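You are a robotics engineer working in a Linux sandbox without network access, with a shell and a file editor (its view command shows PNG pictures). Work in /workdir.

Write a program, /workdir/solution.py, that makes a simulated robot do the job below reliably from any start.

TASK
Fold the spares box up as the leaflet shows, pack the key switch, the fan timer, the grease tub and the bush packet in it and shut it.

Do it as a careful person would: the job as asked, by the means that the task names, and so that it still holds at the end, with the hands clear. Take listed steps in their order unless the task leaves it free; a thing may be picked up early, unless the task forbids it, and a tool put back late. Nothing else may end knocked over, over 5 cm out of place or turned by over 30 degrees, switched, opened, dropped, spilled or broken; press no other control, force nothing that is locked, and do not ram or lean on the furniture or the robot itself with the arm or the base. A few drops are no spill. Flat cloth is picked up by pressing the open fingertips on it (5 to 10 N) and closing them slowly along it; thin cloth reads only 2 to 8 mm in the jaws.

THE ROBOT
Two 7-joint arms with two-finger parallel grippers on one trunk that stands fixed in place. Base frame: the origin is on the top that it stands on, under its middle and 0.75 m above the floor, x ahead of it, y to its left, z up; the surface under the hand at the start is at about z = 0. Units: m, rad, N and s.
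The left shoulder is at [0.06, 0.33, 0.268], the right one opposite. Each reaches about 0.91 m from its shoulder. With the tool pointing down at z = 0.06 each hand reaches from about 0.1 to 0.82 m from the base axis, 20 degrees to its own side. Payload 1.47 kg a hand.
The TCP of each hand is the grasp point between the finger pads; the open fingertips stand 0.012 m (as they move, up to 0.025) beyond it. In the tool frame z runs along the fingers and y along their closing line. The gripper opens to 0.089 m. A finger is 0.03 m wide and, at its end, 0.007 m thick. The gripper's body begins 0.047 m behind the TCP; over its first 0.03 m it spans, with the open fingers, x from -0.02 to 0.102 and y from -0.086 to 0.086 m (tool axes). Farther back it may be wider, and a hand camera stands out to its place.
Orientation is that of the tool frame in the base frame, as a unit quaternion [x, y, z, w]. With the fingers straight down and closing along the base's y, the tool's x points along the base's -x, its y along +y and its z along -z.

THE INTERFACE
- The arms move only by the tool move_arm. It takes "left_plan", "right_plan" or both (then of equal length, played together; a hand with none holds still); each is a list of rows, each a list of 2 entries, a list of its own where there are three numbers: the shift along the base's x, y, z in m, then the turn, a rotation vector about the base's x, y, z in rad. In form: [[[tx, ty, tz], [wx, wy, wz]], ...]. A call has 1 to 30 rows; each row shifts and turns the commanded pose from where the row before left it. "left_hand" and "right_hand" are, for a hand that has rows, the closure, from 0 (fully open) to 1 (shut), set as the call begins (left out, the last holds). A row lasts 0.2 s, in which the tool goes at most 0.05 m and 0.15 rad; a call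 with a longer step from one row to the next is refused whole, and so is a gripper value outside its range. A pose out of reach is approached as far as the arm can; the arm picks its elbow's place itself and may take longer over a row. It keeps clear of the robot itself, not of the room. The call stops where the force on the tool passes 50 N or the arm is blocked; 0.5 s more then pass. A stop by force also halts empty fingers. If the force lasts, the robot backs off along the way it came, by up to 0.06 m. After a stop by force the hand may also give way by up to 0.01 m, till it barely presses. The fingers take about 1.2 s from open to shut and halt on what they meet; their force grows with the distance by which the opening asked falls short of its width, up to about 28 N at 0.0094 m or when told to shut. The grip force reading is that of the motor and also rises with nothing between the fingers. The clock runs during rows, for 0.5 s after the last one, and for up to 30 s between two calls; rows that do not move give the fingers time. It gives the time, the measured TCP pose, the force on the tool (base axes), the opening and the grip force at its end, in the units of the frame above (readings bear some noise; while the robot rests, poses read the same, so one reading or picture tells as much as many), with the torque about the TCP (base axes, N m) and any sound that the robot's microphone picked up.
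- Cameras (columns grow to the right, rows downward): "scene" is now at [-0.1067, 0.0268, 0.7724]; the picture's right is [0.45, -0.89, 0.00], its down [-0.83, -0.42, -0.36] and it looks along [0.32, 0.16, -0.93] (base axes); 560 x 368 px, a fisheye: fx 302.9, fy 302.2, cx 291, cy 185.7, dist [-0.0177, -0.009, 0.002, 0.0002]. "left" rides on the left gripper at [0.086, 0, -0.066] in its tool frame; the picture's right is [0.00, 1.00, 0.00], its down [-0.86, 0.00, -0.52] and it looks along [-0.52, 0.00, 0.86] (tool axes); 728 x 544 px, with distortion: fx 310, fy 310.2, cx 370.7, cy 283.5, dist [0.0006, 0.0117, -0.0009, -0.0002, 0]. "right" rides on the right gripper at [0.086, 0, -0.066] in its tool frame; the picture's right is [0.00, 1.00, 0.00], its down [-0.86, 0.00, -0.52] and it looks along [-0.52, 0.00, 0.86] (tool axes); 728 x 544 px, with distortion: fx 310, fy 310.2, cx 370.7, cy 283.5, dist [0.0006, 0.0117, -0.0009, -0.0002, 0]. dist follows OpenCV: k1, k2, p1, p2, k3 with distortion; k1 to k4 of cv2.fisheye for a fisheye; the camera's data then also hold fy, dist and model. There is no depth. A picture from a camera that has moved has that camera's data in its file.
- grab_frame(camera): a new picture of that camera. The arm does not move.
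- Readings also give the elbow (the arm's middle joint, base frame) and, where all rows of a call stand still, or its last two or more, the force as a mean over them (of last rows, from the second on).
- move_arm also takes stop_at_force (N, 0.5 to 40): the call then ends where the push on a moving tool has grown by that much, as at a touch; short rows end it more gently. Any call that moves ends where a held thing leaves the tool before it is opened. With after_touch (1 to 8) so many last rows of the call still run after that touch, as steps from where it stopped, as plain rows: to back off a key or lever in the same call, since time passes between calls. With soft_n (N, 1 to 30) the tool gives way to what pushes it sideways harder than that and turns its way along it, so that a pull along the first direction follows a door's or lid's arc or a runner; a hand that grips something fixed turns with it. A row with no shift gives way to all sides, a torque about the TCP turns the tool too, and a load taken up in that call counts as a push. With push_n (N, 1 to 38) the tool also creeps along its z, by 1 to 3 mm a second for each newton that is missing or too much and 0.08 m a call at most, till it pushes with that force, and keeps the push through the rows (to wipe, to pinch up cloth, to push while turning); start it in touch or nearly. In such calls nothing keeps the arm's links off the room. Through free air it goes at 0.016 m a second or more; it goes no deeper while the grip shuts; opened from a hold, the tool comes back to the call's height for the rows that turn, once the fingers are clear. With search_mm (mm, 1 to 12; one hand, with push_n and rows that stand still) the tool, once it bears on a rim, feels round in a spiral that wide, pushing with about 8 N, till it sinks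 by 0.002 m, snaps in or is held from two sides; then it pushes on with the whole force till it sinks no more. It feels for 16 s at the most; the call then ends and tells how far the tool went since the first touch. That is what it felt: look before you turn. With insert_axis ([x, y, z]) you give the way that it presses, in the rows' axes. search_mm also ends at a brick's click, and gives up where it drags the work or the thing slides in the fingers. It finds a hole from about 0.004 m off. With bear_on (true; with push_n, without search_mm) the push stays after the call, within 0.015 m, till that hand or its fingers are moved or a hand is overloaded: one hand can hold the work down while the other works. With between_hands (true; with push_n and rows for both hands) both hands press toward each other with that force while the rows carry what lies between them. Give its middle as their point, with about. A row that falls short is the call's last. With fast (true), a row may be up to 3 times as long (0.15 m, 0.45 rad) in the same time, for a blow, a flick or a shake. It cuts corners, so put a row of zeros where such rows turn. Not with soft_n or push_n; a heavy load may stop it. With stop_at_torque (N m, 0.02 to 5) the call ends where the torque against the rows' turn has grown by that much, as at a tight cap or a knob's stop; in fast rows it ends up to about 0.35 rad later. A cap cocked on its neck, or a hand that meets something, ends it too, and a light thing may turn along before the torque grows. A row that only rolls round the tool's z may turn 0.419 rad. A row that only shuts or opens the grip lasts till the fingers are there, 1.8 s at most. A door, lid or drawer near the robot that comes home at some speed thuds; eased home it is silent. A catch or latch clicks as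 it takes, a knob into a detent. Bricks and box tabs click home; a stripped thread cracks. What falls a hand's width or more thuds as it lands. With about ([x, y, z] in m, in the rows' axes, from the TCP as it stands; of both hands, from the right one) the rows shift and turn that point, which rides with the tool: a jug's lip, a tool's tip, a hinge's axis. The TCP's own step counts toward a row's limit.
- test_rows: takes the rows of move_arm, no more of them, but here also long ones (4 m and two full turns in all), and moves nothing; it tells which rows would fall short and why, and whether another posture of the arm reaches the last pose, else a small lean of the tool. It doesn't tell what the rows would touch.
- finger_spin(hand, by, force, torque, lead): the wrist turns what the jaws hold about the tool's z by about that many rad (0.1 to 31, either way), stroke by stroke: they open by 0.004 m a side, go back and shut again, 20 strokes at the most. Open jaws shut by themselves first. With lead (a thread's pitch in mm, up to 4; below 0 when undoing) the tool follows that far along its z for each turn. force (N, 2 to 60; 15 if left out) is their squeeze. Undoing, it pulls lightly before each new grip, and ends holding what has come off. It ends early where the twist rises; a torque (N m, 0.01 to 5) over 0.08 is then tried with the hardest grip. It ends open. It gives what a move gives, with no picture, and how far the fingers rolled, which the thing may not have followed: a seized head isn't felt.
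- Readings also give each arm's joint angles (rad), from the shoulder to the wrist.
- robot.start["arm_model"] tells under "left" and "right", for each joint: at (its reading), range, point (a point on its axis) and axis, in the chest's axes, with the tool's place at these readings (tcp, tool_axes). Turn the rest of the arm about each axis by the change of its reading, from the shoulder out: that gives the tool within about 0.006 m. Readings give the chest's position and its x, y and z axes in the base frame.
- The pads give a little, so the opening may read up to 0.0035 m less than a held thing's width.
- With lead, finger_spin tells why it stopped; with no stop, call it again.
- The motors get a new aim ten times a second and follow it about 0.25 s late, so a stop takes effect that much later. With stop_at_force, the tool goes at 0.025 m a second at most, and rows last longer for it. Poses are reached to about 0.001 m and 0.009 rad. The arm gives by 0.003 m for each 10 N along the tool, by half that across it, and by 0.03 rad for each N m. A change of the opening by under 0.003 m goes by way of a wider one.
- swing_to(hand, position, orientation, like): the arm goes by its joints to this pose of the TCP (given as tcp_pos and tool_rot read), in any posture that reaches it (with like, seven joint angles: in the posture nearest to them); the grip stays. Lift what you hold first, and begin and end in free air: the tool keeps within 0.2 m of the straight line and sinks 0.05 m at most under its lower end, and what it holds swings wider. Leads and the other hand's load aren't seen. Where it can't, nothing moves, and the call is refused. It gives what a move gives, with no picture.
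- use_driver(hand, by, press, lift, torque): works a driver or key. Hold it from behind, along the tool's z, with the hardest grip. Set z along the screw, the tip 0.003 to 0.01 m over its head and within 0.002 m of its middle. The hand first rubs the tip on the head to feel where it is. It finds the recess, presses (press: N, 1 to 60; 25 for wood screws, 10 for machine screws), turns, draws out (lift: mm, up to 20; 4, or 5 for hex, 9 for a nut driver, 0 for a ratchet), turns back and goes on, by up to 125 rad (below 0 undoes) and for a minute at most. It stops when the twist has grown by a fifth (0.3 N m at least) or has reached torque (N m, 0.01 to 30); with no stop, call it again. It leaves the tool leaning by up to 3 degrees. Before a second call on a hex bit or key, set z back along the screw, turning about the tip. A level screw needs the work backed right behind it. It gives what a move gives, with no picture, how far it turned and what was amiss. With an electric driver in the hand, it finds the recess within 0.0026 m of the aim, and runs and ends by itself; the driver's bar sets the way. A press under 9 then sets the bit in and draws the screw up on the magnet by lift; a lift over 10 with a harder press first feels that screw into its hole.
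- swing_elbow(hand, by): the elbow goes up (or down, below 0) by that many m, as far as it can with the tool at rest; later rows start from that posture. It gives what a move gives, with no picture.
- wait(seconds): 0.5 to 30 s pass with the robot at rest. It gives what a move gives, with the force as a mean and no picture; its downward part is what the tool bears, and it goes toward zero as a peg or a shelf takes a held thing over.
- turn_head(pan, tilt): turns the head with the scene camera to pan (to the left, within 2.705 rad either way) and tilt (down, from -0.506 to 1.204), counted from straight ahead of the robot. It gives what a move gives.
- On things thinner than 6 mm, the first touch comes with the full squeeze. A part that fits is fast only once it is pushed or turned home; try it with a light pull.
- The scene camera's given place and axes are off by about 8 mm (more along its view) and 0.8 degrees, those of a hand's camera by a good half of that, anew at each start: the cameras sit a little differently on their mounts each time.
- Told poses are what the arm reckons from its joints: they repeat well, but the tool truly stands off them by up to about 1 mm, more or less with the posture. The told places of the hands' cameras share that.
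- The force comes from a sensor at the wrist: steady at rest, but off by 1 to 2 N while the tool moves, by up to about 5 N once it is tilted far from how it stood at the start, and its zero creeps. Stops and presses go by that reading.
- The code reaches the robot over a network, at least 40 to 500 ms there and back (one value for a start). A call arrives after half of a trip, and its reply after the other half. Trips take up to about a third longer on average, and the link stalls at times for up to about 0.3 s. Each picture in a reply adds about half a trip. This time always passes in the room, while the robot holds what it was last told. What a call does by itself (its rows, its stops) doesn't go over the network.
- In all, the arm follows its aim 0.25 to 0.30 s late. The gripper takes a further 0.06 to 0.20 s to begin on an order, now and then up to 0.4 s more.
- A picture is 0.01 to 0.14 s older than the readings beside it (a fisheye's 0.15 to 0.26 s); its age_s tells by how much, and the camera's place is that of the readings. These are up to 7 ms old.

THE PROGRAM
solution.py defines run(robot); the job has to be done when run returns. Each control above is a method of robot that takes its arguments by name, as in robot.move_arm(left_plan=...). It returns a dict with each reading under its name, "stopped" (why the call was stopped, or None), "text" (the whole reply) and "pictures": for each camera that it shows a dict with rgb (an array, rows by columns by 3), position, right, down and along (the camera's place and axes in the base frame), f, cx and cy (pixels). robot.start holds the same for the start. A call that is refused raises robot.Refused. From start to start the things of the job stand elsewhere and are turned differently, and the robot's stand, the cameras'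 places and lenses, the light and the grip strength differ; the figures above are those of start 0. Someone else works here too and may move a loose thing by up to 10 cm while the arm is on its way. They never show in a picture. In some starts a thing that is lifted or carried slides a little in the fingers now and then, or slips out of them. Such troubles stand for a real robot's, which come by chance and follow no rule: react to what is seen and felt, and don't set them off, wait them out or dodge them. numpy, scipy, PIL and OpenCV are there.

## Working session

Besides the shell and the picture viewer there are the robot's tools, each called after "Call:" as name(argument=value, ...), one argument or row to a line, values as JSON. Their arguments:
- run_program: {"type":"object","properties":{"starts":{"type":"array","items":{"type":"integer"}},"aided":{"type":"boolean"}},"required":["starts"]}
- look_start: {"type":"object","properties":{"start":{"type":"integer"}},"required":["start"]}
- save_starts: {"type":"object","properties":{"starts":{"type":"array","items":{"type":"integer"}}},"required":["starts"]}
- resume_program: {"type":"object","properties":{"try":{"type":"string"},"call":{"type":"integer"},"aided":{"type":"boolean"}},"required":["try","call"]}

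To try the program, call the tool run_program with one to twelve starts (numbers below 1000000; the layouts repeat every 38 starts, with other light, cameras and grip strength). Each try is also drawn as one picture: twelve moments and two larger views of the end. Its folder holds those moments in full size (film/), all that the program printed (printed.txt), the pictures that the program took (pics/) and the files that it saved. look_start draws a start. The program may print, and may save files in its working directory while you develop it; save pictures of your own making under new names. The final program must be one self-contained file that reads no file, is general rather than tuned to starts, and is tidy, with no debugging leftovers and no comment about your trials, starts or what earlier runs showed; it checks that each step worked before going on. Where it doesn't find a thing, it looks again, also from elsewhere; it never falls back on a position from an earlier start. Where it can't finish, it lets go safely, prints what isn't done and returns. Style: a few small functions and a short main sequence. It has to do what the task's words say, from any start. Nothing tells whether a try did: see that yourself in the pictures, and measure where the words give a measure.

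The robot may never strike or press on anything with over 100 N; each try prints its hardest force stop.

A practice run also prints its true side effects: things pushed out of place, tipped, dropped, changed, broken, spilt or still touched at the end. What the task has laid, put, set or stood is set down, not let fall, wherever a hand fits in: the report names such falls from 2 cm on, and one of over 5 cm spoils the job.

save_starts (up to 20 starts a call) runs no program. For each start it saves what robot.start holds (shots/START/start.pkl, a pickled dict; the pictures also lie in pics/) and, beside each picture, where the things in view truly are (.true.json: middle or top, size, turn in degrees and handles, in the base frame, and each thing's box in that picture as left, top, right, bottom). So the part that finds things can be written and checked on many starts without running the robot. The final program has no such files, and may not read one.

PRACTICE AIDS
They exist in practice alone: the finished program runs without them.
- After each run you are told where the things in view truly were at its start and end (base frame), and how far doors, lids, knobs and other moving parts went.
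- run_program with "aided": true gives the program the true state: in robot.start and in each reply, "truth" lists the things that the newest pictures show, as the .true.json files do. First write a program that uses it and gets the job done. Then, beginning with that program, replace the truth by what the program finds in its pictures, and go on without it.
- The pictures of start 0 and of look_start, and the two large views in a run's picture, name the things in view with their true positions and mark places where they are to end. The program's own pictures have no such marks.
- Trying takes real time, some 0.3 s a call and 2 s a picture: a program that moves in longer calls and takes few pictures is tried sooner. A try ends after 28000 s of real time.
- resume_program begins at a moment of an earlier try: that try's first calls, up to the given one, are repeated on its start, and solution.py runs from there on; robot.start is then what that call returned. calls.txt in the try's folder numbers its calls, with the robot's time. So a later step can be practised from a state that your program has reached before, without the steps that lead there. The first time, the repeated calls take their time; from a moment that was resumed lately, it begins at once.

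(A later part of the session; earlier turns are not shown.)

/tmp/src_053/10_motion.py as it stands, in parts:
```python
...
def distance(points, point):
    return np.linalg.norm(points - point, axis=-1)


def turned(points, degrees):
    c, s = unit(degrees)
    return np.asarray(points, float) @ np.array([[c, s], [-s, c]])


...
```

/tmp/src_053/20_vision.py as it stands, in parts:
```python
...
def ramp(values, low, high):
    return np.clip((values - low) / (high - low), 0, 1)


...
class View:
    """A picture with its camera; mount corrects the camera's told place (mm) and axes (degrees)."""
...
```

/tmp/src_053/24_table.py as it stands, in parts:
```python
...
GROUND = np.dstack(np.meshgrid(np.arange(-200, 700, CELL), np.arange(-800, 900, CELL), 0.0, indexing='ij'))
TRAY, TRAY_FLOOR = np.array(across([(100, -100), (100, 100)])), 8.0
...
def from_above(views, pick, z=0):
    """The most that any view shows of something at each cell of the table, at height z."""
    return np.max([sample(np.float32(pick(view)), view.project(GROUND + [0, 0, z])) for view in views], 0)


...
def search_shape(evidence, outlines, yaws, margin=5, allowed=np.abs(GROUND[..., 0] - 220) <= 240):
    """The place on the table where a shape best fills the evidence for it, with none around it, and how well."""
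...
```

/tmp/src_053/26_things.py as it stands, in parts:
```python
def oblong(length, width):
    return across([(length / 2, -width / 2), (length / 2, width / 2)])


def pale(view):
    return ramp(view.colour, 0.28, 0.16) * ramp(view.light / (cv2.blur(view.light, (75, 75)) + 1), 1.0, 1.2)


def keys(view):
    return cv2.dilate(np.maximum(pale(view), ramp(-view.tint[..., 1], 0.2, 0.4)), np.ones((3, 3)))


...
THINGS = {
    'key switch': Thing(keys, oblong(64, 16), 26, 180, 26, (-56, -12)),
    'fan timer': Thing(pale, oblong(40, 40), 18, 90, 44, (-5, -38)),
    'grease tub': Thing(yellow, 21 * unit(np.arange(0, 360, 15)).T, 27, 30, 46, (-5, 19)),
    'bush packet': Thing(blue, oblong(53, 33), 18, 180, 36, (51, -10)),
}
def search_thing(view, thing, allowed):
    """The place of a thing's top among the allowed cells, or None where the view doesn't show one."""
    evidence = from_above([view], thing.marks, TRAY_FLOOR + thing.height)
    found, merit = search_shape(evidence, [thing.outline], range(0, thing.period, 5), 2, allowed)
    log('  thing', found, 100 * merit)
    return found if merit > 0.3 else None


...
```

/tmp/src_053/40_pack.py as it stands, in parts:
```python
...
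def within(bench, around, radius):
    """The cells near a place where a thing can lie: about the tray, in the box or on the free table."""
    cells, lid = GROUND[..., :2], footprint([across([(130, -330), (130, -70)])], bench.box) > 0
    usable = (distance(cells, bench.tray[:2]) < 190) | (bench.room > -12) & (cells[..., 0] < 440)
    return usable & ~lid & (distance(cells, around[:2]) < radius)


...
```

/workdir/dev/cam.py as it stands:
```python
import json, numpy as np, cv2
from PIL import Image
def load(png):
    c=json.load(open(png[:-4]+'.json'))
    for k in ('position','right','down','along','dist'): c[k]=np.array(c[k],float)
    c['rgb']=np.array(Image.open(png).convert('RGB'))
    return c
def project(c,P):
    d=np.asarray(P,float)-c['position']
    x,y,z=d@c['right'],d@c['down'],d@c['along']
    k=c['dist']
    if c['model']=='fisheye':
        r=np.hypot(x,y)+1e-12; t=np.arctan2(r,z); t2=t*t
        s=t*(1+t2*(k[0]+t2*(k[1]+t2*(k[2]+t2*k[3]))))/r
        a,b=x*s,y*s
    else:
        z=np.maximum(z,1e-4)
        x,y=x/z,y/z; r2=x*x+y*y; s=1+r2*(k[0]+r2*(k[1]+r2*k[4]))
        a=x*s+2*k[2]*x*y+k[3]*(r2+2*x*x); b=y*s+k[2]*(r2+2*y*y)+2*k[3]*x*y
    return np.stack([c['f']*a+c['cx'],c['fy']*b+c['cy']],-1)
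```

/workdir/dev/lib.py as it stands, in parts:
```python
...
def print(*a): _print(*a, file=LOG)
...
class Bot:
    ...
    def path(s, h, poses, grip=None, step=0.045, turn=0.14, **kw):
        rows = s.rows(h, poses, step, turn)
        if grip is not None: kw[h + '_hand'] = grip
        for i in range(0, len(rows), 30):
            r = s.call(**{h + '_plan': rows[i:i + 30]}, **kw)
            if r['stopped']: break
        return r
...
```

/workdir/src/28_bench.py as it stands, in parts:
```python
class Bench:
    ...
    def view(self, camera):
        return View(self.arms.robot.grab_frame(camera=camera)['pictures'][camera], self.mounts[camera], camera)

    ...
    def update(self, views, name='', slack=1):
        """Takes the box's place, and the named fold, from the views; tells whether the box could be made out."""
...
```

```bash
cd /workdir && cat > /tmp/t1.py <<'E'
import sys,pickle,zlib,base64; sys.path.insert(0,'dev')
import glob
src=''.join(open(f).read() for f in sorted(glob.glob('src/*.py')))
exec(src)
def log(*a): print(*a)
from cam import load
from PIL import Image
st=pickle.loads(zlib.decompress(base64.b64decode(open('runs/053_start113/state_424.txt').read())))
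class B: pass
b=B(); b.__dict__.update(st)
v=View(load('runs/053_start113/pics/479_left.png'),b.mounts['left'])
print(b.tray,b.box)
th=THINGS['key switch']
print(search_thing(v,th,distance(GROUND[...,:2],b.tray[:2])<120))
x=np.hstack([v.rgb[200:340,240:420]/255]+[np.dstack([m[200:340,240:420]]*3) for m in (keys(v),pale(v),ramp(v.colour,0,0.6))])
Image.fromarray((x*255).astype(np.uint8)).resize((1440,280),0).save('/tmp/a.png')
for p in ((316,273),(331,278),(347,283),(299,268),(320,165),(333,190),(100,60)):
    print(p,v.rgb[p[1],p[0]],v.tint[p[1],p[0]],v.colour[p[1],p[0]])
E
python3 /tmp/t1.py
```

```text
[212. 612.  44.] [354.1937223  190.36599411   0.46519188]
  thing [152. 600. 135.] 32.974575
[152. 600. 135.]
(316, 273) [227.43213 223.21855 201.47734] [-0.00961781  0.08812714] 0.088650405
(331, 278) [223.12688 217.39592 194.2456 ] [0.00705862 0.09070635] 0.090980574
(347, 283) [214.33066 207.164   185.66632] [0.01160383 0.07993746] 0.080775276
(299, 268) [207.30731 148.68323 141.01912] [ 0.24156666 -0.2602501 ] 0.35508388
(320, 165) [188.74005 182.7231  161.72644] [0.0212698  0.09301281] 0.09541377
(333, 190) [229.23518 223.72864 203.56367] [-0.01189947  0.07499552] 0.07593369
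(100, 60) [160.12636 148.06264 137.10678] [0.02082062 0.00576878] 0.02160502
```

View /tmp/a.png

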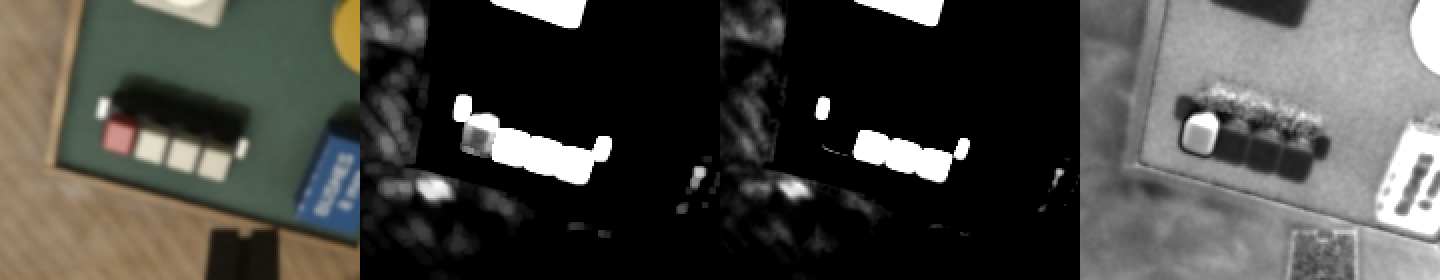

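```bash
cd /workdir && ls dev; ls runs | tr '\n' ' ' | cut -c1-3000; ls runs/053_start113/pics | tail -8; tail -12 runs/053_start113/calls.txt; cat runs/053_start113/pics/479_left.json | head -c 600; ls runs/053_start113/pics/*true* | tail -2; df -h /workdir | tail -1
```

```text
cam.py
dry.py
e1.py
e10.py
e11.py
e12.py
e13.py
e14.py
e15.py
e16.py
e17.py
e18.py
e2.py
e3.py
e4.py
e5.py
e6.py
e7.py
e8.py
e9.py
ears.py
fk.py
kin.py
layouts.py
lib.py
mk.sh
mont.py
pins.py
probe_data.py
raw.py
room.py
shim.py
sum.sh
t_fit.py
t_plan.py
t_room.py
t_survey.py
topview.py
vt.py
003_start0 004_start0 005_start0 006_start2 007_start2 007_start30 008_start30 009_start2 010_start2 011_start2 012_start16 013_start2 014_start2 015_start0 015_start2 015_start3 015_start8 016_start2 017_start2 018_start2 019_start2 020_start2 021_start2 022_start2 023_start2 024_start2 025_start2 026_start2 027_start2 028_start2 029_start2 030_start2 031_start2 032_start2 033_start2 034_start2 035_start2 036_start2 037_start39 037_start43 037_start54 037_start59 037_start60 037_start65 037_start69 037_start75 038_start1 038_start2 038_start22 039_start2 039_start21 039_start22 039_start5 040_start2 040_start22 040_start37 040_start5 041_start0 041_start1 041_start15 041_start21 041_start23 041_start26 041_start29 041_start3 041_start31 041_start33 041_start7 041_start9 042_start15 042_start2 042_start22 042_start29 042_start31 042_start37 043_start37 044_start0 044_start13 044_start15 044_start22 044_start23 044_start29 044_start31 045_start0 045_start1 045_start10 045_start13 045_start15 045_start23 045_start27 045_start29 045_start31 045_start34 045_start5 045_start7 046_start0 046_start1 046_start10 046_start13 046_start15 046_start23 046_start27 046_start29 046_start31 046_start34 046_start5 046_start7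 047_start1 047_start11 047_start13 047_start2 047_start22 047_start27 047_start29 047_start3 047_start4 047_start6 047_start8 047_start9 048_start11 048_start12 048_start14 048_start2 048_start22 048_start27 048_start29 048_start3 048_start4 048_start6 048_start8 048_start9 049_start100 049_start101 049_start102 049_start104 049_start106 049_start108 049_start92 049_start93 049_start94 049_start95 049_start96 049_start97 050_start97 051_start97 052_start94 053_start109 053_start111 053_start112 053_start113 053_start114 053_start115 053_start119 053_start121 053_start124 053_start132 053_start135 053_start144 
473_left.json
473_left.png
474_right.json
474_right.png
479_left.json
479_left.png
482_left.json
482_left.png
427 798.2 s swing_to
428 798.3 s grab_frame
429 802.2 s move_arm
430 803.1 s move_arm
431 803.2 s grab_frame
432 807.4 s move_arm
433 810.8 s move_arm
434 814.2 s move_arm
435 815.1 s move_arm
436 815.9 s move_arm
437 816.8 s move_arm
438 817.6 s move_arm
{"position": [0.2711, 0.7233, 0.3151], "right": [0.8804, -0.4743, 0.0029], "down": [-0.4072, -0.7527, 0.5174], "along": [-0.2433, -0.4567, -0.8557], "f": 310.0, "cx": 370.7, "cy": 283.5, "fy": 310.2, "dist": [0.0006, 0.0117, -0.0009, -0.0002, 0], "model": "radial", "age_s": 0.035}/dev/vda        252G  6.9G   75G   9% /ls: cannot access 'runs/053_start113/pics/*true*': No such file or directory
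```

```bash
cd /workdir && cat > dev/t_things.py <<'E'
import sys,pickle,zlib,base64,json,re,glob,os; sys.path.insert(0,'dev')
exec(''.join(open(f).read() for f in sorted(glob.glob('src/*.py'))))
def log(*a): pass
from cam import load
def cases(runs):
    for d in runs:
        raw=[json.loads(l) for l in open(d+'/raw.txt')]
        grabs=[r for r in raw if r['name']=='grab_frame']
        pics=sorted(p for p in glob.glob(d+'/pics/*.png') if not os.path.basename(p).startswith('000'))
        if len(pics)!=len(grabs): print('mismatch',d,len(pics),len(grabs)); continue
        by={g['call']:(g,p) for g,p in zip(grabs,pics)}
        name=None;k=0
        for l in open(d+'/log.txt'):
            m=re.match(r'\[(\d+)\] == (.*) t=',l)
            if m: name=m[2]; sc=m[1]; k=0; continue
            m=re.match(r'\[(\d+)\]   (thing|still)',l)
            if m and name in THINGS:
                g,p=by[int(m[1])]
                t=[t for t in g.get('truth') or [] if t['name']==name]
                if not t: continue
                st=pickle.loads(zlib.decompress(base64.b64decode(open(f'{d}/state_{sc}.txt').read())))
                yield dict(d=d,name=name,kind=m[2] if m[2]=='still' else ('first' if k==0 else 'close'),pic=p,truth=t[0],st=st)
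                k+=1
if __name__=='__main__':
    runs=sorted(glob.glob('runs/04[89]_*')+glob.glob('runs/053_*'))
    C=list(cases(runs)); pickle.dump(C,open('/tmp/cases.pkl','wb')); print(len(C))
E
python3 dev/t_things.py
cat > /tmp/t2.py <<'E'
exec(open('dev/t_things.py').read().split("if __name__")[0])
C=pickle.load(open('/tmp/cases.pkl','rb'))
class B: pass
def keys2(view):
    return cv2.dilate(np.maximum(pale(view), ramp(-view.tint[..., 1], 0.12, 0.25)), np.ones((3, 3)))
def keys3(view):
    return cv2.morphologyEx(np.maximum(pale(view), ramp(-view.tint[..., 1], 0.12, 0.25)), cv2.MORPH_CLOSE, np.ones((5, 5)))
def keys4(view):
    return np.maximum(pale(view), ramp(-view.tint[..., 1], 0.12, 0.25))
V={'now':(keys,oblong(64,16)),'red':(keys2,oblong(64,16)),'close':(keys3,oblong(64,16)),'close68':(keys3,oblong(68,17)),'raw':(keys4,oblong(64,16))}
R={}
for c in C:
    if c['name']!='key switch' or c['kind']=='still': continue
    b=B(); b.__dict__.update(c['st']); b.room=b.room.astype(float)
    v=View(load(c['pic']),b.mounts['left']); T=np.array(c['truth']['centre'][:2])*1000
    al=within(b,b.tray,230); d=distance(GROUND[...,:2],T)
    sub=(slice(*np.where(al.any(1))[0][[0,-1]]),slice(*np.where(al.any(0))[0][[0,-1]]))
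    for k,(f,o) in V.items():
        ev=from_above([v],f,TRAY_FLOOR+26)
        f1,m1=search_shape(ev,[o],range(0,180,5),2,al&(d<15)); f2,m2=search_shape(ev,[o],range(0,180,10),2,al&(d>40))
        R.setdefault((k,c['kind']),[]).append((m1,m2,distance(f1[:2],T)))
for k,r in sorted(R.items()):
    r=np.array(r); print(k,len(r),'true',np.round(100*np.sort(r[:,0])[[0,1,2,3,len(r)//2]]),'false',np.round(100*np.sort(r[:,1])[::-1][:4]),'err',np.round(np.sort(r[:,2])[[-1,-2,len(r)//2]],1))
E
time python3 /tmp/t2.py
```

```text
574
('close', 'close') 51 true [ 0. 65. 68. 69. 78.] false [51. 51. 50. 49.] err [13.5  5.4  2.2]
('close', 'first') 36 true [58. 63. 64. 64. 75.] false [56. 53. 51. 46.] err [6.1 5.7 2.2]
('close68', 'close') 51 true [ 0. 62. 65. 67. 76.] false [57. 51. 51. 50.] err [10.8  5.4  2.2]
('close68', 'first') 36 true [58. 65. 65. 66. 75.] false [54. 54. 49. 46.] err [5.7 5.4 2.2]
('now', 'close') 51 true [ 0. 62. 65. 66. 76.] false [55. 55. 50. 49.] err [14.9  5.4  2. ]
('now', 'first') 36 true [33. 44. 44. 51. 67.] false [55. 53. 51. 49.] err [5.7 5.1 2.2]
('raw', 'close') 51 true [ 0. 61. 61. 62. 72.] false [50. 49. 48. 47.] err [11.2  5.4  2.2]
('raw', 'first') 36 true [55. 58. 60. 61. 69.] false [53. 52. 48. 46.] err [6.1 5.7 2.2]
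('red', 'close') 51 true [ 0. 63. 63. 65. 76.] false [55. 55. 50. 49.] err [14.3  3.2  2. ]
('red', 'first') 36 true [34. 40. 42. 45. 63.] false [55. 53. 51. 49.] err [5.7 5.1 2.2]
real	2m52.547s
user	2m52.315s
sys	0m0.208s
```

```bash
cd /workdir && cat > /tmp/t3.py <<'E'
exec(open('dev/t_things.py').read().split("if __name__")[0])
C=pickle.load(open('/tmp/cases.pkl','rb'))
class B: pass
def keys3(view):
    return cv2.morphologyEx(np.maximum(pale(view), ramp(-view.tint[..., 1], 0.12, 0.25)), cv2.MORPH_CLOSE, np.ones((5, 5)))
THINGS['key switch']=THINGS['key switch']._replace(marks=keys3)
R={}
for c in C:
    b=B(); b.__dict__.update(c['st']); b.room=b.room.astype(float); th=THINGS[c['name']]
    if c['kind']=='still' and c['name']!='key switch': continue
    v=View(load(c['pic']),b.mounts['left']); T=np.array(c['truth']['centre'][:2])*1000
    al=within(b,b.tray,230); d=distance(GROUND[...,:2],T)
    ev=from_above([v],th.marks,TRAY_FLOOR+th.height)
    if c['kind']=='still':
        f1,m1=search_shape(ev,[th.outline],[c['truth']['yaw']],0,d<6); R.setdefault((c['name'],'still'),[]).append((m1,0)); continue
    f1,m1=search_shape(ev,[th.outline],range(0,th.period,10),2,al&(d<15)); f2,m2=search_shape(ev,[th.outline],range(0,th.period,10),2,al&(d>40))
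    R.setdefault((c['name'],c['kind']),[]).append((m1,m2))
    if m2>0.4 or m1<0.5:
        print(c['pic'][5:],c['name'],c['kind'],round(100*m1),round(100*m2),'at',f2,'tray',np.round(turned(f2[:2]-b.tray[:2],-b.tray[2])),'box',np.round(turned(f2[:2]-b.box[:2],-b.box[2])))
for k,r in sorted(R.items()):
    r=np.array(r); print(k,len(r),'true',np.round(100*np.sort(r[:,0])[[0,1,2,3,len(r)//2]]),'false',np.round(100*np.sort(r[:,1])[::-1][:4]))
E
time python3 /tmp/t3.py
```

```text
048_start11/pics/518_left.png key switch close 68 40 at [ 84. 276.   0.] tray [-189.  127.] box [-276.  206.]
048_start11/pics/523_left.png key switch close 67 46 at [ 84. 276.   0.] tray [-189.  127.] box [-276.  206.]
048_start11/pics/528_left.png key switch close 67 44 at [ 84. 276.   0.] tray [-189.  127.] box [-276.  206.]
048_start11/pics/545_left.png key switch first 61 46 at [ 84. 276.   0.] tray [-189.  127.] box [-276.  206.]
048_start11/pics/548_left.png key switch close 58 48 at [ 84. 276.   0.] tray [-189.  127.] box [-276.  206.]
048_start11/pics/553_left.png key switch close 59 49 at [ 84. 276.   0.] tray [-189.  127.] box [-276.  206.]
048_start11/pics/558_left.png key switch close 57 51 at [ 84. 276.   0.] tray [-189.  127.] box [-276.  206.]
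048_start11/pics/623_left.png bush packet first 48 0 at [312. 300.  40.] tray [ -8. -14.] box [-48. 236.]
048_start12/pics/483_left.png key switch first 74 41 at [312. -32.  90.] tray [-165. -146.] box [-42.   5.]
048_start12/pics/494_left.png key switch close 79 44 at [296.  16.   0.] tray [-131. -108.] box [-59.  53.]
048_start12/pics/556_left.png bush packet first 30 2 at [328.   8. 170.] tray [-122. -140.] box [-25.  45.]
048_start12/pics/560_left.png bush packet close 49 6 at [100. 284.   0.] tray [  3. 195.] box [-255.  319.]
048_start2/pics/467_left.png fan timer close 80 51 at [216. 160.  20.] tray [-70.  42.] box [-141.  206.]
048_start2/pics/509_left.png bush packet first 30 3 at [ 92. 272. 170.] tray [-87. 208.] box [-266.  316.]
048_start2/pics/512_left.png bush packet close 46 6 at [ 96. 272.   0.] tray [-84. 205.] box [-262.  316.]
048_start22/pics/502_left.png fan timer first 82 47 at [292.  28.   0.] tray [  78. -142.] box [-38.  52.]
048_start27/pics/481_left.png key switch first 84 40 at [336.  16.   0.] tray [  62. -153.] box [12. 63.]
048_start29/pics/516_left.png fan timer first 85 41 at [168.  44.  10.] tray [-126.   64.] box [-137.  129.]
048_start29/pics/570_left.png bush packet first 36 5 at [284. -36. 170.] tray [-166.  -71.] box [-19.  51.]
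048_start3/pics/448_left.png key switch first 74 56 at [100. 372. 170.] tray [ 38. 188.] box [-253.  313.]
048_start3/pics/451_left.png key switch close 77 45 at [ 96. 376.  10.] tray [ 41. 193.] box [-257.  317.]
048_start3/pics/527_left.png bush packet first 45 0 at [252. 428. 140.] tray [124.  51.] box [-99. 369.]
048_start4/pics/501_left.png fan timer first 90 63 at [160. 616.  30.] tray [-70.  46.] box [-183.  423.]
048_start4/pics/514_left.png fan timer close 56 40 at [164. 612.  20.] tray [-69.  41.] box [-179.  419.]
048_start4/pics/557_left.png bush packet first 35 5 at [180. 648.  80.] tray [-38.  65.] box [-163.  456.]
048_start6/pics/556_left.png fan timer close 1 38 at [252. -20.  20.] tray [-115.  -90.] box [-103.   79.]
048_start6/pics/589_left.png bush packet first 49 1 at [32.  0. 50.] tray [-179.  122.] box [-324.   94.]
048_start6/pics/613_left.png fan timer close 35 27 at [136. 256.  30.] tray [ 98. 121.] box [-227.  352.]
048_start6/pics/622_left.png fan timer close 77 40 at [300. -44.  20.] tray [-119. -143.] box [-57.  55.]
048_start8/pics/489_left.png fan timer close 39 25 at [284.  -8.   0.] tray [ -37. -209.] box [-67. -12.]
048_start8/pics/494_left.png fan timer close 41 26 at [284.  -8.   0.] tray [ -37. -209.] box [-67. -12.]
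048_start9/pics/461_left.png key switch close 80 42 at [108. 292.  20.] tray [-100.  147.] box [-246.  231.]
048_start9/pics/480_left.png fan timer first 49 14 at [280. 116.  40.] tray [-207.  -75.] box [-70.  55.]
049_start100/pics/459_left.png key switch first 69 42 at [332.  32.   0.] tray [-125. -120.] box [-21.  59.]
049_start101/pics/592_left.png bush packet first 42 0 at [136. 428.  70.] tray [-163.    4.] box [-211.  245.]
049_start104/pics/488_left.png fan timer first 86 56 at [152. 624.  20.] tray [-69.  31.] box [-195.  429.]
049_start108/pics/505_left.png key switch first 56 53 at [ 64. 264. 150.] tray [ 45. 225.] box [-303.  318.]
049_start108/pics/581_left.png bush packet first 43 7 at [332. -16.   0.] tray [-139. -117.] box [-26.  46.]
049_start92/pics/490_left.png fan timer close 82 41 at [388. -32.   0.] tray [-115. -193.] box [36. 29.]
049_start92/pics/537_left.png bush packet first 31 0 at [288. -52. 140.] tray [-180. -114.] box [-64.   8.]
049_start93/pics/549_left.png bush packet first 44 0 at [172. 448.  40.] tray [ -53. -141.] box [-180.  256.]
049_start95/pics/444_left.png key switch first 77 41 at [332.  28.   0.] tray [-116. -129.] box [-22.  59.]
049_start95/pics/464_left.png fan timer first 86 47 at [316.  16.   0.] tray [-133. -119.] box [-37.  47.]
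053_start109/pics/482_left.png fan timer first 83 46 at [320.  32.   0.] tray [  54. -145.] box [-36.  53.]
053_start111/pics/459_left.png key switch first 84 40 at [124. 352. 130.] tray [ 88. 206.] box [-237.  380.]
053_start111/pics/462_left.png key switch close 80 51 at [ 72. 264. 160.] tray [-14. 217.] box [-287.  292.]
053_start112/pics/479_left.png fan timer close 54 41 at [280.  32.  20.] tray [ -88. -139.] box [-70.  55.]
053_start112/pics/531_left.png bush packet first 34 0 at [304.  16.  10.] tray [ -74. -165.] box [-45.  39.]
053_start112/pics/554_left.png bush packet first 49 0 at [436. 372. 160.] tray [210.  88.] box [ 86. 395.]
053_start113/pics/479_left.png key switch first 42 29 at [104. 416.  70.] tray [-214.  -66.] box [-248.  228.]
053_start113/pics/482_left.png key switch close 0 3 at [ 36. 480.  60.] tray [-218.   27.] box [-316.  292.]
053_start114/pics/454_left.png key switch close 80 43 at [288.  60. 170.] tray [  62. -135.] box [-66.  56.]
053_start114/pics/471_left.png fan timer first 89 48 at [312.  52.   0.] tray [  85. -146.] box [-40.  49.]
053_start114/pics/474_left.png fan timer close 78 44 at [388.  40.  10.] tray [ 160. -166.] box [36. 37.]
053_start114/pics/479_left.png fan timer close 79 41 at [384.  36.   0.] tray [ 155. -169.] box [32. 33.]
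053_start114/pics/484_left.png fan timer close 79 43 at [388.  40.  10.] tray [ 160. -166.] box [36. 37.]
053_start114/pics/525_left.png bush packet first 33 0 at [ 56. 272. 130.] tray [-146.  100.] box [-298.  267.]
053_start115/pics/543_left.png bush packet first 39 0 at [172. 400.  40.] tray [ -66. -167.] box [-182.  204.]
053_start119/pics/481_left.png key switch first 70 46 at [124. 332. 130.] tray [158. 161.] box [-247.  410.]
053_start119/pics/552_left.png bush packet first 34 10 at [36. 12. 10.] tray [-173.  146.] box [-324.   86.]
053_start121/pics/467_left.png key switch close 73 50 at [128. 340.   0.] tray [-140.  107.] box [-220.  280.]
053_start121/pics/539_left.png bush packet first 40 0 at [248.  76. 140.] tray [ -97. -180.] box [-99.  15.]
053_start124/pics/465_left.png fan timer first 83 45 at [296. -40.  50.] tray [-152. -168.] box [-57.   1.]
053_start135/pics/510_left.png key switch first 90 51 at [ 64. 388.  20.] tray [-158. -124.] box [-291.  185.]
053_start135/pics/526_left.png fan timer first 77 54 at [140. 552.  40.] tray [-65.  31.] box [-216.  349.]
053_start135/pics/608_left.png key switch close 87 45 at [ 64. 400.  40.] tray [-157. -112.] box [-295.  198.]
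053_start144/pics/436_left.png key switch first 75 44 at [400. -36.   0.] tray [  72. -156.] box [42. 60.]
('bush packet', 'close') 58 true [46. 49. 52. 52. 68.] false [24. 17. 13. 12.]
('bush packet', 'first') 40 true [30. 30. 31. 33. 53.] false [11. 11. 10.  9.]
('fan timer', 'close') 84 true [ 1. 35. 39. 41. 77.] false [51. 44. 43. 41.]
('fan timer', 'first') 34 true [49. 67. 74. 77. 84.] false [63. 56. 54. 48.]
('grease tub', 'close') 36 true [72. 75. 76. 78. 85.] false [17. 12. 11. 10.]
('grease tub', 'first') 32 true [73. 77. 77. 78. 84.] false [19. 16. 14. 12.]
('key switch', 'close') 51 true [ 0. 57. 58. 59. 78.] false [51. 51. 50. 49.]
('key switch', 'first') 36 true [42. 54. 54. 56. 74.] false [56. 53. 51. 46.]
('key switch', 'still') 47 true [28. 29. 30. 32. 72.] false [0. 0. 0. 0.]
real	1m51.128s
user	1m50.324s
sys	0m0.625s
```

```bash
cd /workdir && cat src/30_ops.py
```

```text
SPOTS = np.array(across([(45, 138), (100, 95), (103, 35), (103, -30), (100, -88), (88, -195), (35, -255),
                         (40, -150), (40, -60), (40, 60)]))


def from_arm(hand, tip, points):
    """How far points are from the line between an arm's base and its fingertips."""
    arm, away = tip - BASES[hand], points - BASES[hand]
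    share = np.clip(np.sum(arm * away, -1) / np.sum(arm * arm, -1), 0, 1)
    return distance(away, share[..., None] * arm)


def best_spots(path):
    """Two spots on the blank, far apart, that the hands can follow along the most of the path, and how far."""
    tips = spread_out(SPOTS, path)
    left, right = tips[:, :, None], tips[:, None]
    fine = (left[..., 1] - right[..., 1] > 70)
    for hand, own, other in ((LEFT, left, right), (RIGHT, right, left)):
        fine &= (np.abs(distance(own, BASES[hand]) - 400) < 192) & (own[..., 0] > 70)
        fine &= (distance(own, 0) > 125) & (from_arm(hand, own, other) > 175)
    counts = np.logical_and.accumulate(fine).sum(0)
    merit = (counts + 1) * np.interp(distance(SPOTS[:, None], SPOTS), (175, 200, 260, 400), (0, 0.6, 1, 1.02))
    i, j = np.unravel_index(merit.argmax(), merit.shape)
    return {LEFT: SPOTS[i], RIGHT: SPOTS[j]}, counts[i, j]


def over_spots(spots, box, z):
    return {hand: np.array([*place(box, spot, z, 0)[:3], 75 if hand == LEFT else -75, 0, 0])
            for hand, spot in spots.items()}


def slide(arms, spots, path):
    """Presses both hands' fingertips on the flat blank and slides it along the path."""
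    arms.travel(over_spots(spots, path[0], CARD + 4))
    arms.play({hand: [arms.aim[hand]] * 5 for hand in spots}, push_n=6)
    z = {hand: arms.aim[hand][2] for hand in spots}
    log('press', z[LEFT], z[RIGHT], arms.force(LEFT), arms.force(RIGHT))
    arms.play({hand: [over_spots(spots, box, z[hand])[hand] for box in path] for hand in spots}, step=4, push_n=6)
    log('slid', arms.force(LEFT), arms.force(RIGHT))
    arms.travel({hand: arms.raised(hand, 200) for hand in spots})


def near(box, goal, mm, degrees):
    return distance(box[:2], goal[:2]) < mm and abs(box[2] - goal[2]) < degrees


def bring_blank(bench):
    """Slides the blank to where there is room to fold it, with its lid to the right."""
    goal = best_place(bench.room, FLAT_ROOM, (305, 0))
    for _ in range(16):
        bench.box[2] = (bench.box[2] + 180) % 360 - 180
        if near(bench.box, goal, 8, 3):
            return
        path = slide_path(bench.room, bench.box, goal)
        spots, count = best_spots(path)
        log('slide', goal, *spots.values(), count, path[count - 1], clearance(bench.room, BLANK, path).min())
        if count < 2:
            break
        bench.arms.hover(over_spots(spots, path[0], 200))
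        seen = bench.glance()
        if seen and near(bench.box, path[0], 25, 6):
            path += np.linspace(bench.box - path[0], 0, len(path))
            slide(bench.arms, spots, path[:count])
            bench.box = path[count - 1]
            seen = bench.glance()
        if not seen:
            bench.survey()
    raise Unfinished('the blank could not be slid to a free place')


def prepare(bench):
    bench.survey()
    for _ in range(3):
        bring_blank(bench)
        if bench.calibrate(RIGHT) and bench.calibrate(LEFT):
            bring_blank(bench)
            return bench.look()
        bench.survey()
    raise Unfinished('the blank cannot be made out')


def hold(bench, hand, ready, spot, azimuth, lean=(0, 0), force=34, z=CARD):
    """Pins the box down with the shut fingers of one hand, with the other one at its ready pose."""
    reach = distance(bench.pose(spot, z, 0)[:2], BASES[hand])
    lean = bench.leaning(hand, [spot], lean, least=np.clip(reach, NEAREST, 320))
    pin = bench.pose(spot, z + 2.5 + np.hypot(*lean) / 6, azimuth, lean)
    bench.arms.travel({hand: pin, OTHER[hand]: ready}, width=0)
    bench.arms.bear(hand, force)


class Flap:
    """A flap as the narrow side of shut fingers works on it; r runs outward from the box's middle."""

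    def __init__(self, bench, hand, name, along, azimuth, edge=None):
        self.bench, self.arms, self.hand, self.azimuth, self.table = bench, bench.arms, hand, azimuth, 0
        _, outward, self.root, outline = PANELS[name]
        self.edge = edge or max(outline @ unit(outward))
        self.length, self.pressed = self.edge - self.root, None
        self.out, self.hinge = unit(outward + bench.box[2]), turned(np.abs(unit(outward + 90)), bench.box[2])
        self.origin = bench.box[:2] + along * self.hinge

    def dip(self, lean):
        return np.abs(np.radians([lean @ self.out, lean @ self.hinge])) @ [HALF_FINGER, 6]

    def at(self, r, z):
        """The pose with the fingers' inner corner at r and so high over the table."""
        xy = self.origin + (r + HALF_FINGER) * self.out
        lean = lean_off(self.hand, xy)
        return np.array([*xy, self.table + z + self.dip(lean), self.azimuth + self.bench.box[2], *lean])

    def corner(self, pose):
        return np.array([(pose[:2] - self.origin) @ self.out - HALF_FINGER, pose[2] - self.dip(pose[4:]) - self.table])

    def behind(self, angle):
        return self.at(*(turned((self.length - 9, -1.5), angle) + (self.root, 1)))

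    def reach(self, pin):
        """Pins the box with the other hand and feels for the table in front of the flap."""
        hold(self.bench, OTHER[self.hand], self.at(self.edge + 9, 6), *pin)
        touched = self.arms.touch(self.hand, self.at(self.edge + 9, -4), step=2)
        self.table = self.corner(self.arms.pose(self.hand))[1]
        if not touched or self.table > 3 or self.arms.force(OTHER[self.hand])[2] < 12:
            raise Unfinished('the fingers did not get to a flap')

    def press_edge(self, force):
        """Presses on the flap's edge."""
        self.arms.move(self.hand, self.at(self.edge + 9, 0.3), self.at(self.edge - 1, 0.3), step=3)
        self.arms.press(self.hand, [*(force * self.out), 2], 0.35, 5)
        log('edge', self.table, self.corner(self.arms.pose(self.hand)) - (self.edge, 0), self.arms.force(self.hand))
        self.pressed = self.corner(self.arms.aim[self.hand])

    def feel_edge(self, force, least):
        """Presses on the edge and takes its place from the feel; gives the shift from where it was seen."""
        self.press_edge(force)
        off = np.clip(self.corner(self.arms.pose(self.hand))[0] - self.edge, least, 4)
        self.origin += off * self.out
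        self.pressed[0] -= off
        return off * self.out

    def swing(self, angles, shorter=0):
        """Takes the edge along its arc through these angles, on a radius so much shorter than the first one."""
        arm, low = self.pressed - (self.root, 0)
        way = np.maximum(arm - shorter, self.length - 13) * unit(np.array(angles))
        self.arms.move(self.hand, *[self.at(self.root + r, low + z) for r, z in way.T], step=6)

    def loosen(self):
        """Takes the edge up a little and eases it back, which leaves it standing just off the table."""
        self.swing([*range(3, 21, 3), 18, 18, *range(18, 0, -3)])
        self.arms.move(self.hand, self.at(self.edge + 4, 4), step=1.5)
        log('  loosened', *[f'{abbr(n)}={a:.1f}' for n, a in sorted(true_folds(0).items()) if n in ('front wall', 'wall top', 'inner wall')] if self.edge == 166 and snap(self.arms, self.hand, True) else '')

    def pry(self, force, stops=(4, 9), curl=0):
        """Takes the edge up by friction and lets it spring back; tells whether it stayed on the fingers."""
        arms, shorter = self.arms, 0
        for angles in np.split(np.arange(3, 65, 3), stops):
            self.swing(angles, shorter + curl * np.minimum(angles / 42, 1) ** 2)
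            push = turned([arms.force(self.hand)[:2] @ self.out, arms.force(self.hand)[2]], -angles[-1])
            shorter -= np.clip(0.3 * (push[0] - force), -1.5, 1.5)
            log('lifted', angles[-1], push, np.linalg.norm(self.corner(arms.pose(self.hand)) - (self.root, 0)) - self.length)
            if angles[-1] > 25 and np.linalg.norm(push) < 1.3:
                break
        arms.move(self.hand, self.at(self.root + 0.7 * self.length, self.length),
                  self.at(self.edge + 8, self.length / 2), self.at(self.edge + 8, 2), step=15)
        log('  pried', *[f'{abbr(n)}={a:.1f}' for n, a in sorted(true_folds(0).items()) if n in ('front wall', 'wall top', 'inner wall')] if self.edge == 166 and snap(arms, self.hand, True) else '')
        return angles[-1] > 45

    def push_to(self, angle):
        self.arms.move(self.hand, *map(self.behind, np.arange(18, angle, 8)), self.behind(angle), step=8)

    def set_at(self, angle):
        """Holds the flap at the angle till its crease has set, and lets it come back."""
        asked = angle
        for _ in range(4):
            r, z = self.corner(self.arms.pose(self.hand)) - (self.root, 1)
            asked += np.clip(angle - 2.5 - np.degrees(np.arctan2(z, r)), -6, 6)
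            self.arms.move(self.hand, *[self.behind(asked)] * 5)
        log('held', asked, self.arms.force(self.hand))
        self.arms.move(self.hand, *map(self.behind, np.linspace(angle, 90, 5)),
                       self.at(self.root + self.length / 2, self.length), step=12)


def crease(bench, hand, pin, name, along, azimuth, force, angle):
    """Lifts a flap by its edge and folds it so far over that it springs back to about square."""
    flap = Flap(bench, hand, name, along, azimuth)
    flap.reach(pin)
    if bench.folds.get(name, 0) < 45:
        flap.feel_edge(force, -2.5)
        flap.pry(force)
    flap.push_to(angle)
    flap.set_at(angle)


def fold_side(bench, name, effort):
    own, s = (RIGHT, 1) if bench.box[1] < 40 else (LEFT, -1)
    if name == 'far side':
        crease(bench, OTHER[own], [(-45, -45 * s), -45 * s], name, 45 * s, -180 * s, 11 + effort, 148 + effort)
    else:
        make_room(bench, SIDED_ROOM, (325, bench.box[1]), (86.5, 0), 90)
        crease(bench, own, [(35, 50 * s), 70 * s, (15, 3 * s)], name, 40 * s, 180 * s, 11 + effort, 148 + effort)
    bench.folds.update({name.replace('side', ear): -24 for ear in ('front ear', 'back ear')})


def pinch(arms, goals, hand, width=40):
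    """Takes the hands to their goals and shuts one of them on card; gives the thickness that it holds."""
    arms.travel(goals, z=80, width={other: width * (other == hand) for other in goals})
    arms.move(hand, *[goals[hand]] * 5, width=0)
    log('pinch', arms.width(hand), arms.force(hand))
    return arms.width(hand)


def let_go(arms, hand, width=40):
    arms.move(hand, *[arms.aim[hand]] * 4, width=width)


def fold_ear(bench, name, effort):
    """Sweeps an ear in, well past square, while the other hand holds its side upright."""
    arms, sx, sy = bench.arms, 1 if 'far' in name else -1, 1 if 'front' in name else -1
    hand = LEFT if sy > 0 else RIGHT
    bearing = heading(hand, bench.pose((120 * sx, 100 * sy), 0, 0)[:2]) - bench.box[2]
    azimuth = sy * min(70, 135 + sy * bearing)

    def spot(a, gap=0.0):
        along, normal = unit(a)[::-1] * [-sx, sy], unit(a) * [sx, sy]
        bulk = np.abs(turned(normal, -azimuth)) @ [HALF_FINGER, 6]
        return np.array([86.5 * sx, 68 * sy]) + 34 * along + (bulk + 1.5 + gap) * normal

    cramped = distance(bench.pose((86.5 * sx, -35 * sy), 0, 0)[:2], BASES[OTHER[hand]]) < 270
    held = (86.5 * sx, -sy * (20 if cramped else 35))
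    slant = bench.leaning(OTHER[hand], [held], (0, 0 if cramped else -20 * sy), toward=(0, 1))
    grip = bench.pose(held, 18, -90 * sy, slant)
    spots = [spot(-26, 15), *map(spot, np.linspace(-10, 157 + 3 * effort, 15))]
    lean = bench.leaning(hand, spots, slant + (0, sy * (19 if cramped else 25)))
    poses = [bench.pose(xy - 12 * np.tan(np.radians(lean)), 23, azimuth, lean) for xy in spots]
    if pinch(arms, {OTHER[hand]: grip, hand: poses[0]}, OTHER[hand]) > 0.8:
        arms.move(hand, *poses, *poses[-1:] * 13, step=10)
        log('ear', arms.force(hand), lean, cramped)
        arms.move(hand, *poses[-1:-5:-1], step=10)
    let_go(arms, OTHER[hand])


def pry_front(bench, flap):
    bench.box[:2] += flap.feel_edge(8, -1)
    flap.loosen()
    for force in (7, 9, 11):
        flap.press_edge(force)
        if flap.pry(force, stops=(4, 7, 9, 11, 13, 16), curl=3.5):
            return
    raise Unfinished('the front wall does not come up')


def roll_front(bench):
    """Raises the front wall and lays the inner wall over the ears; tells whether the fingers rest on it."""
    make_room(bench, EARED_ROOM, bench.box[:2], (86.5, 0), 90, slack=8)
    flap = Flap(bench, LEFT, 'front wall', 0, 90, edge=166)
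    flap.reach([(0, -56), 0, (0, -24), 28])
    if bench.folds.get('front wall', 0) < 12:
        pry_front(bench, flap)
    else:
        flap.length -= 8
    flap.push_to(90)
    way = (88, flap.length - 10.5), (72, flap.length - 12.5), (59, flap.length / 2 + 26), (45, 62), (47, 55)
    bench.arms.move(LEFT, *[bench.pose((0, y), z, 90) for y, z in way], step=6)
    log('rolled', bench.arms.force(LEFT))
    return bench.arms.touch(LEFT, bench.pose((0, 52), 37, 90), force=6)


def jaws(bench, inner, z, width):
    """The left hand's pose astride the front wall, with the inner fingertip at this y and z."""
    return bench.pose((0, inner + width / 2), z - shortening(width), 0)


def follow_down(bench):
    """Opens the fingers that rest on the inner wall, and swings it down with the inner one."""
    arms = bench.arms
    log('topped', arms.force(LEFT), arms.pose(LEFT)[2])
    arms.move(LEFT, bench.pose((0, 47), 53, 90), bench.pose((0, 37), 54, 0), step=6)
    for inner, z, width in ((37, 54, 14), (36, 54, 30), (35, 54, 45), (35, 53, 58), (35, 41, 58), (35, 38, 44),
                            (38, 32, 38), (43, 24, 33)):
        arms.move(LEFT, *[jaws(bench, inner, z, width)] * 2, width=width, step=6)
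        if arms.force(LEFT)[2] > 22:
            raise Unfinished('the inner wall does not go down')


def pinch_front(bench):
    """Pinches the foot of the inner wall against the front wall, again and again till they meet."""
    arms = bench.arms
    for _ in range(6):
        arms.insist(LEFT, *[jaws(bench, 48, 18, 28)] * 2, width=28, step=6)
        arms.insist(LEFT, jaws(bench, 46, 5.5, 28), step=4)
        log('down', arms.force(LEFT), arms.width(LEFT), arms.pose(LEFT)[2])
        outward = unit(bench.box[2] + 90)
        bench.box[:2] += np.clip(0.25 * (arms.force(LEFT)[:2] @ outward - 2), 0, 2) * outward
        arms.insist(LEFT, *[bench.pose((0, 68), 6, 0)] * 12, width=0)
        log('pinch', arms.width(LEFT), arms.force(LEFT))
        if arms.width(LEFT) < 11:
            break
    for width in (5, 8.5, 12, 36):
        arms.move(LEFT, *[bench.pose((0, 68), 6, 0)] * 3, width=width)
    arms.lift(LEFT)


def lock_front(bench):
    """Pinches the double wall together and presses on its top; tells whether both tabs were heard to click."""
    arms, locked = bench.arms, bench.arms.clicks + 2
    follow_down(bench)
    for _ in range(3):
        pinch_front(bench)
        for x in (0, -45, 45):
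            arms.travel({LEFT: bench.pose((x, 66), 56, 90)}, width=0)
            arms.touch(LEFT, bench.pose((x, 66), 40, 90), force=25)
            log('seated', arms.force(LEFT), arms.pose(LEFT)[2])
            if arms.clicks >= locked:
                return True
        arms.travel({LEFT: jaws(bench, 40, 30, 40)}, width=40)
    return False


def fold_front(bench):
    for _ in range(4):
        mark(bench, 'front wall')
        if attempt(bench, roll_front) and attempt(bench, lock_front):
            bench.folds.update({part: 90 for part in PANELS if 'front' in part}, **{'wall top': 90, 'inner wall': 90})
            bench.folds.update({'far side': 89, 'near side': 89})
            return bench.look()
        bench.arms.lift(LEFT, 130)
        bench.look('front wall')
    raise Unfinished('the front wall could not be locked')


def make_room(bench, points, wish, handle=(0, 68), azimuth=0, slack=12):
    """Draws the box by one of its walls to a place with room for these points of its frame."""
    arms, goal = bench.arms, best_place(bench.room, points, wish)
    for _ in range(3):
        if near(bench.box, goal, slack, slack / 2):
            return
        log('carry', goal, clearance(bench.room, points, goal))
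        goals = {RIGHT: kept_off(RIGHT, bench.pose((0, -220), HIGH, -90)), LEFT: bench.pose(handle, 20, azimuth)}
        if 1 < pinch(arms, goals, LEFT) < 14:
            arms.move(LEFT, place(goal, handle, 20, azimuth), step=15, turn=4)
            bench.box = goal
        let_go(arms, LEFT)
        bench.look()


def fold_wing(bench, name, effort):
    if name == 'far wing':
        make_room(bench, FAR_WING_ROOM, (305, 60))
        spot = np.clip(245 - bench.box[0], -55, -30), -228
        crease(bench, LEFT, [spot, -70, (0, -18)], name, -174, -180, 11 + effort, 149 + 2 * effort)
    else:
        make_room(bench, NEAR_WING_ROOM, (350, 60))
        crease(bench, RIGHT, [(35, -165), 70, (15, 3)], name, -178, 180, 11 + effort, 151 + 2 * effort)


def fold_tuck(bench, name, effort):
    make_room(bench, NEAR_WING_ROOM, (350, 60))
    crease(bench, RIGHT, [(20, -170), 0, (0, 25)], name, -25, -90, 13 + effort, 135 + 2 * effort)


def on_lid(wall, lid, r, off):
    """The y and z of a point r along the lid and off its middle plane, with the two folds at these angles."""
    frame = panel_frames([0, 0, 0], {'back wall': wall, 'lid': lid})['lid']
    return on_panel(frame, (0, -117 - r), off)[1:]


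def hold_front(bench, ready):
    hold(bench, LEFT, ready, (30, 79), 90, (5, 12), 18, 49)


def lift_lid(bench, name, effort):
    """Pulls the lid up by its tuck, so that it stays high enough for a finger to get under it."""
    arms, wall, lid = bench.arms, bench.folds.get('back wall', 0), bench.folds.get('lid', 0)

    def grip(a):
        y, z = on_lid(wall + a, lid, 134.5, 17)
        return bench.pose((-30, y), z, 0, (0, wall + lid + 0.85 * a - 7))

    top = 52 + 2 * effort - wall - lid
    hold_front(bench, grip(0) + [0, 0, 70, 0, 0, 0])
    arms.travel({RIGHT: grip(0)}, width=40)
    arms.move(RIGHT, *[grip(0)] * 4, width=0)
    log('tuck pinch', arms.width(RIGHT), arms.force(RIGHT))
    arms.move(RIGHT, *map(grip, np.linspace(0, top, 13)), *[grip(top)] * 15, step=12)
    log('lid up', arms.force(RIGHT), arms.force(LEFT)); snap(arms, LEFT)
    arms.move(RIGHT, *map(grip, np.linspace(top, top - 28, 7)), step=12)
    let_go(arms, RIGHT)
    arms.insist(RIGHT, arms.aim[RIGHT] + [*(50 * attitude(arms.aim[RIGHT]).apply([0, 0, -1])), 0, 0, 0])
    arms.lift(RIGHT, 170)
    bench.folds['lid'] = 2


def behind_lid(bench, wall, lid, r, lean, gap=0.0):
    """The right hand's pose with the fingertips' front corner on the lid's outer face."""
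    y, z = on_lid(wall, lid, r, -CARD / 2 - gap) + HALF_FINGER * unit(lean) * [-1, 1]
    return bench.pose((-10, y), z, -90, (0, lean))


def push_upright(bench):
    """Gets the right fingers under the lid and pushes until the back wall stands."""
    arms, wall, lid = bench.arms, bench.folds['back wall'], bench.folds['lid']
    ready = behind_lid(bench, wall, lid, 131, -40, 12) + [*turned((0, -45), bench.box[2]), 0, 0, 0, 0]
    hold_front(bench, np.array([*ready[:2], HIGH, *ready[3:]]))
    arms.move(RIGHT, ready)
    arms.move(RIGHT, behind_lid(bench, wall, lid, 115, -40, 12), step=10)
    log('under', arms.force(RIGHT), arms.pose(RIGHT))
    arms.move(RIGHT, *[behind_lid(bench, a, lid, 115, -40, 12) for a in np.arange(wall, 62 - 0.75 * lid, 6)],
              behind_lid(bench, 50, 20, 90, -40), behind_lid(bench, 58, 15, 50, -38), step=10)
    log('behind', arms.force(RIGHT))
    arms.move(RIGHT, behind_lid(bench, 75, 15, 50, -30), behind_lid(bench, 90, 22, 50, -20), step=8)
    log('upright', arms.force(RIGHT)); snap(arms, LEFT)


def raise_back(bench, name, effort):
    arms = bench.arms
    push_upright(bench)
    arms.move(RIGHT, *[arms.aim[RIGHT]] * 15, behind_lid(bench, 65, 15, 50, -35), behind_lid(bench, 40, 10, 60, -40),
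              behind_lid(bench, 25, 5, 170, -30), step=12)
    arms.lift(RIGHT, HIGH)


def shut_lid(bench, name, effort):
    """Lowers the lid with one hand while the other steadies the box and then guides the tuck in."""
    arms = bench.arms

    def lower(wall, *angles):
        arms.move(RIGHT, *[behind_lid(bench, wall, a, 50, -15) for a in angles], step=5)
        log('lower', angles[-1], arms.force(RIGHT), arms.force(LEFT)); snap(arms, LEFT)

    def guide(y, z):
        return bench.pose((30, y + HALF_FINGER), z, 90, (5, 5))

    push_upright(bench)
    lower(90, 35, 48, 58)
    if arms.force(RIGHT)[2] > 10:
        raise Unfinished('a wing does not go into the box')
    arms.lift(LEFT, 66)
    arms.move(LEFT, guide(82, 54), step=5)
    lower(88, 69)
    arms.move(LEFT, guide(59.5, 53), step=4)
    lower(88, 76, 84)
    arms.move(LEFT, guide(110, 80))
    lower(86, 90)
    arms.touch(RIGHT, behind_lid(bench, 86, 110, 50, -15), force=8)
    arms.press(RIGHT, [0, 0, 12], 0.2, 4)
    log('pressed', arms.force(RIGHT), arms.pose(RIGHT)[2]); snap(arms, LEFT)
    arms.move(RIGHT, *[arms.aim[RIGHT]] * 30)
    arms.move(RIGHT, arms.raised(RIGHT, 58), step=1)
    log('eased', arms.force(RIGHT), arms.pose(RIGHT)[2]); snap(arms, LEFT)
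    bench.folds['back wall'] = 87


def attempt(bench, action, *details):
    """Gives what the action gives; where it is broken off, the hands let go and rise."""
    try:
        return action(bench, *details)
    except (Unfinished, bench.arms.robot.Refused) as trouble:
        log('  > broken off:', trouble)
        bench.arms.withdraw()


def fold(bench, name, action, rest, least, parts=()):
    """Does one fold, measures how it rests, and does it again, harder, while it falls short."""
    for effort in range(4):
        mark(bench, name)
        attempt(bench, action, name, effort)
        bench.folds[name] = rest
        bench.look(name)
        if sum(bench.folds[part] for part in (name, *parts)) >= least:
            return
    raise Unfinished(f'the {name} could not be folded')
```

```bash
cd /workdir && sed -n '/== key switch/,/== fan/p' runs/048_start11/log.txt | grep -v -E "scan|fit" | cut -c1-150 | head -40; echo; sed -n '/== bush packet/,$p' runs/053_start144/log.txt | grep -v -E "scan|fit" | cut -c1-170 | head -36
```

```text
[458] == key switch t=942
[462]   thing [248. 304. 125.] 52.2
[465]   thing [244. 304. 135.] 75.8
[467]   still 36.6
[470]   thing [244. 304. 135.] 75.7
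[472]   still 47.2
[475]   thing [244. 304. 135.] 76.4
[477]   still 40.9
[477]   truly key switch along/across [2.8 1.4] yaw -2.0 z [0.008, 0.036] tilt 0 age 0
[478] down [244.  304.   14.  -45.    6.1  -0.9] 15.6 [0.5 0.2 0.2]
[479] grip 26.4 [0.7 0.1 0.7]
[481]   > stopped in row 1 (left hand): the held thing left the tool; the commanded pose is now the measured one
[487]   truly key switch along/across [252.6  53.2] yaw 46.6 z [0.008, 0.036] tilt 0 age 0
[487] == key switch t=990
[491]   thing [252. 308. 135.] 66.8
[494]   thing [252. 304. 135.] 64.7
[496]   still 33.0
[499]   thing [252. 304. 135.] 69.8
[501]   still 36.2
[504]   thing [252. 304. 135.] 68.2
[506]   still 32.0
[506]   truly key switch along/across [-1.4  1.4] yaw 0.0 z [0.008, 0.036] tilt 0 age 0
[507] down [252.  304.   14.  -45.    4.5  -0.6] 15.1 [0.7 0.3 0.4]
[508] grip 26.4 [0.8 0.2 0.7]
[511] carried 26.4 [0.6 0.6 0.3] [298.1  51.6  72.4  88.1  -0.3   3.9]
[512] set 1.4 26.0 [0.6 0.2 0. ]
[519]   truly key switch along/across [-2.3  0. ] yaw -0.3 z [0.003, 0.031] tilt 0 age 0
[519] == fan timer t=1044

[453] == bush packet t=818
[456]   thing [272.  60. 175.] 54.5
[459]   thing [264.  60.   0.] 76.4
[461]   still 100.0
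[461]   truly bush packet along/across [0. 1.] yaw -1.0 z [0.008, 0.03] tilt 0 age 0
[462] down [264.  60.  14.   0.   0.  -0.] 13.9 [ 0.4  0.7 -0.8]
[463] grip 36.0 [ 0.4  0.6 -0.6]
[465]   > stopped in row 9 (left hand): the held thing left the tool; the commanded pose is now the measured one
[465] carried 0.0 [ 0.6  0.5 -0.8] [343.8 -32.8  72.   49.5   0.2  -0.3]
[472]   truly bush packet along/across [104.4  91.3] yaw 85.1 z [0.0, 0.022] tilt 0 age 0
[472] == bush packet t=847
[476]   thing [312.   0.  10.] 71.9
[479]   thing [320.   0. 160.] 61.1
[482]   thing [316.  -4.   0.] 82.1
[485]   thing [320.  -4.   0.] 79.6
[487]   still 68.2
[487]   truly bush packet along/across [-5.  2.] yaw -6.0 z [0.0, 0.022] tilt 0 age 0
[488] down [320.  -4.   9.   0.   0.  -0.] 47.7 [0.2 1.5 1.2]
[493]   truly bush packet along/across [104.1  91.5] yaw 85.0 z [0.0, 0.022] tilt 0 age 0
[493] == bush packet t=876
[496]   thing [320.   4. 175.] 73.8
[499]   thing [320.  -4. 170.] 78.3
[501]   still 82.7
[501]   truly bush packet along/across [-5.3  1.1] yaw 4.0 z [0.0, 0.022] tilt 0 age 0
[502] down [320.  -4.   9. -10.   0.  -0.] 38.7 [ 0.2  0.6 -0.6]
[507]   truly bush packet along/across [102.8  91.2] yaw 87.5 z [0.0, 0.022] tilt 0 age 0
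[507] == bush packet t=896
[510]   thing [316.   0.   0.] 69.9
[513]   thing [320.   0. 170.] 83.2
[515]   still 77.2
[515]   truly bush packet along/across [-4.8 -1.9] yaw 6.0 z [0.0, 0.022] tilt 0 age 0
[516] down [320.   0.   9. -10.   0.  -0.] 47.9 [0.4 0.4 0.5]
[522]   truly bush packet along/across [103.3  91.6] yaw 87.6 z [0.0, 0.022] tilt 0 age 0
[522] == bush packet t=917
[526]   thing [316.   4. 170.] 65.1
[529]   thing [316.   0.   0.] 82.9
```

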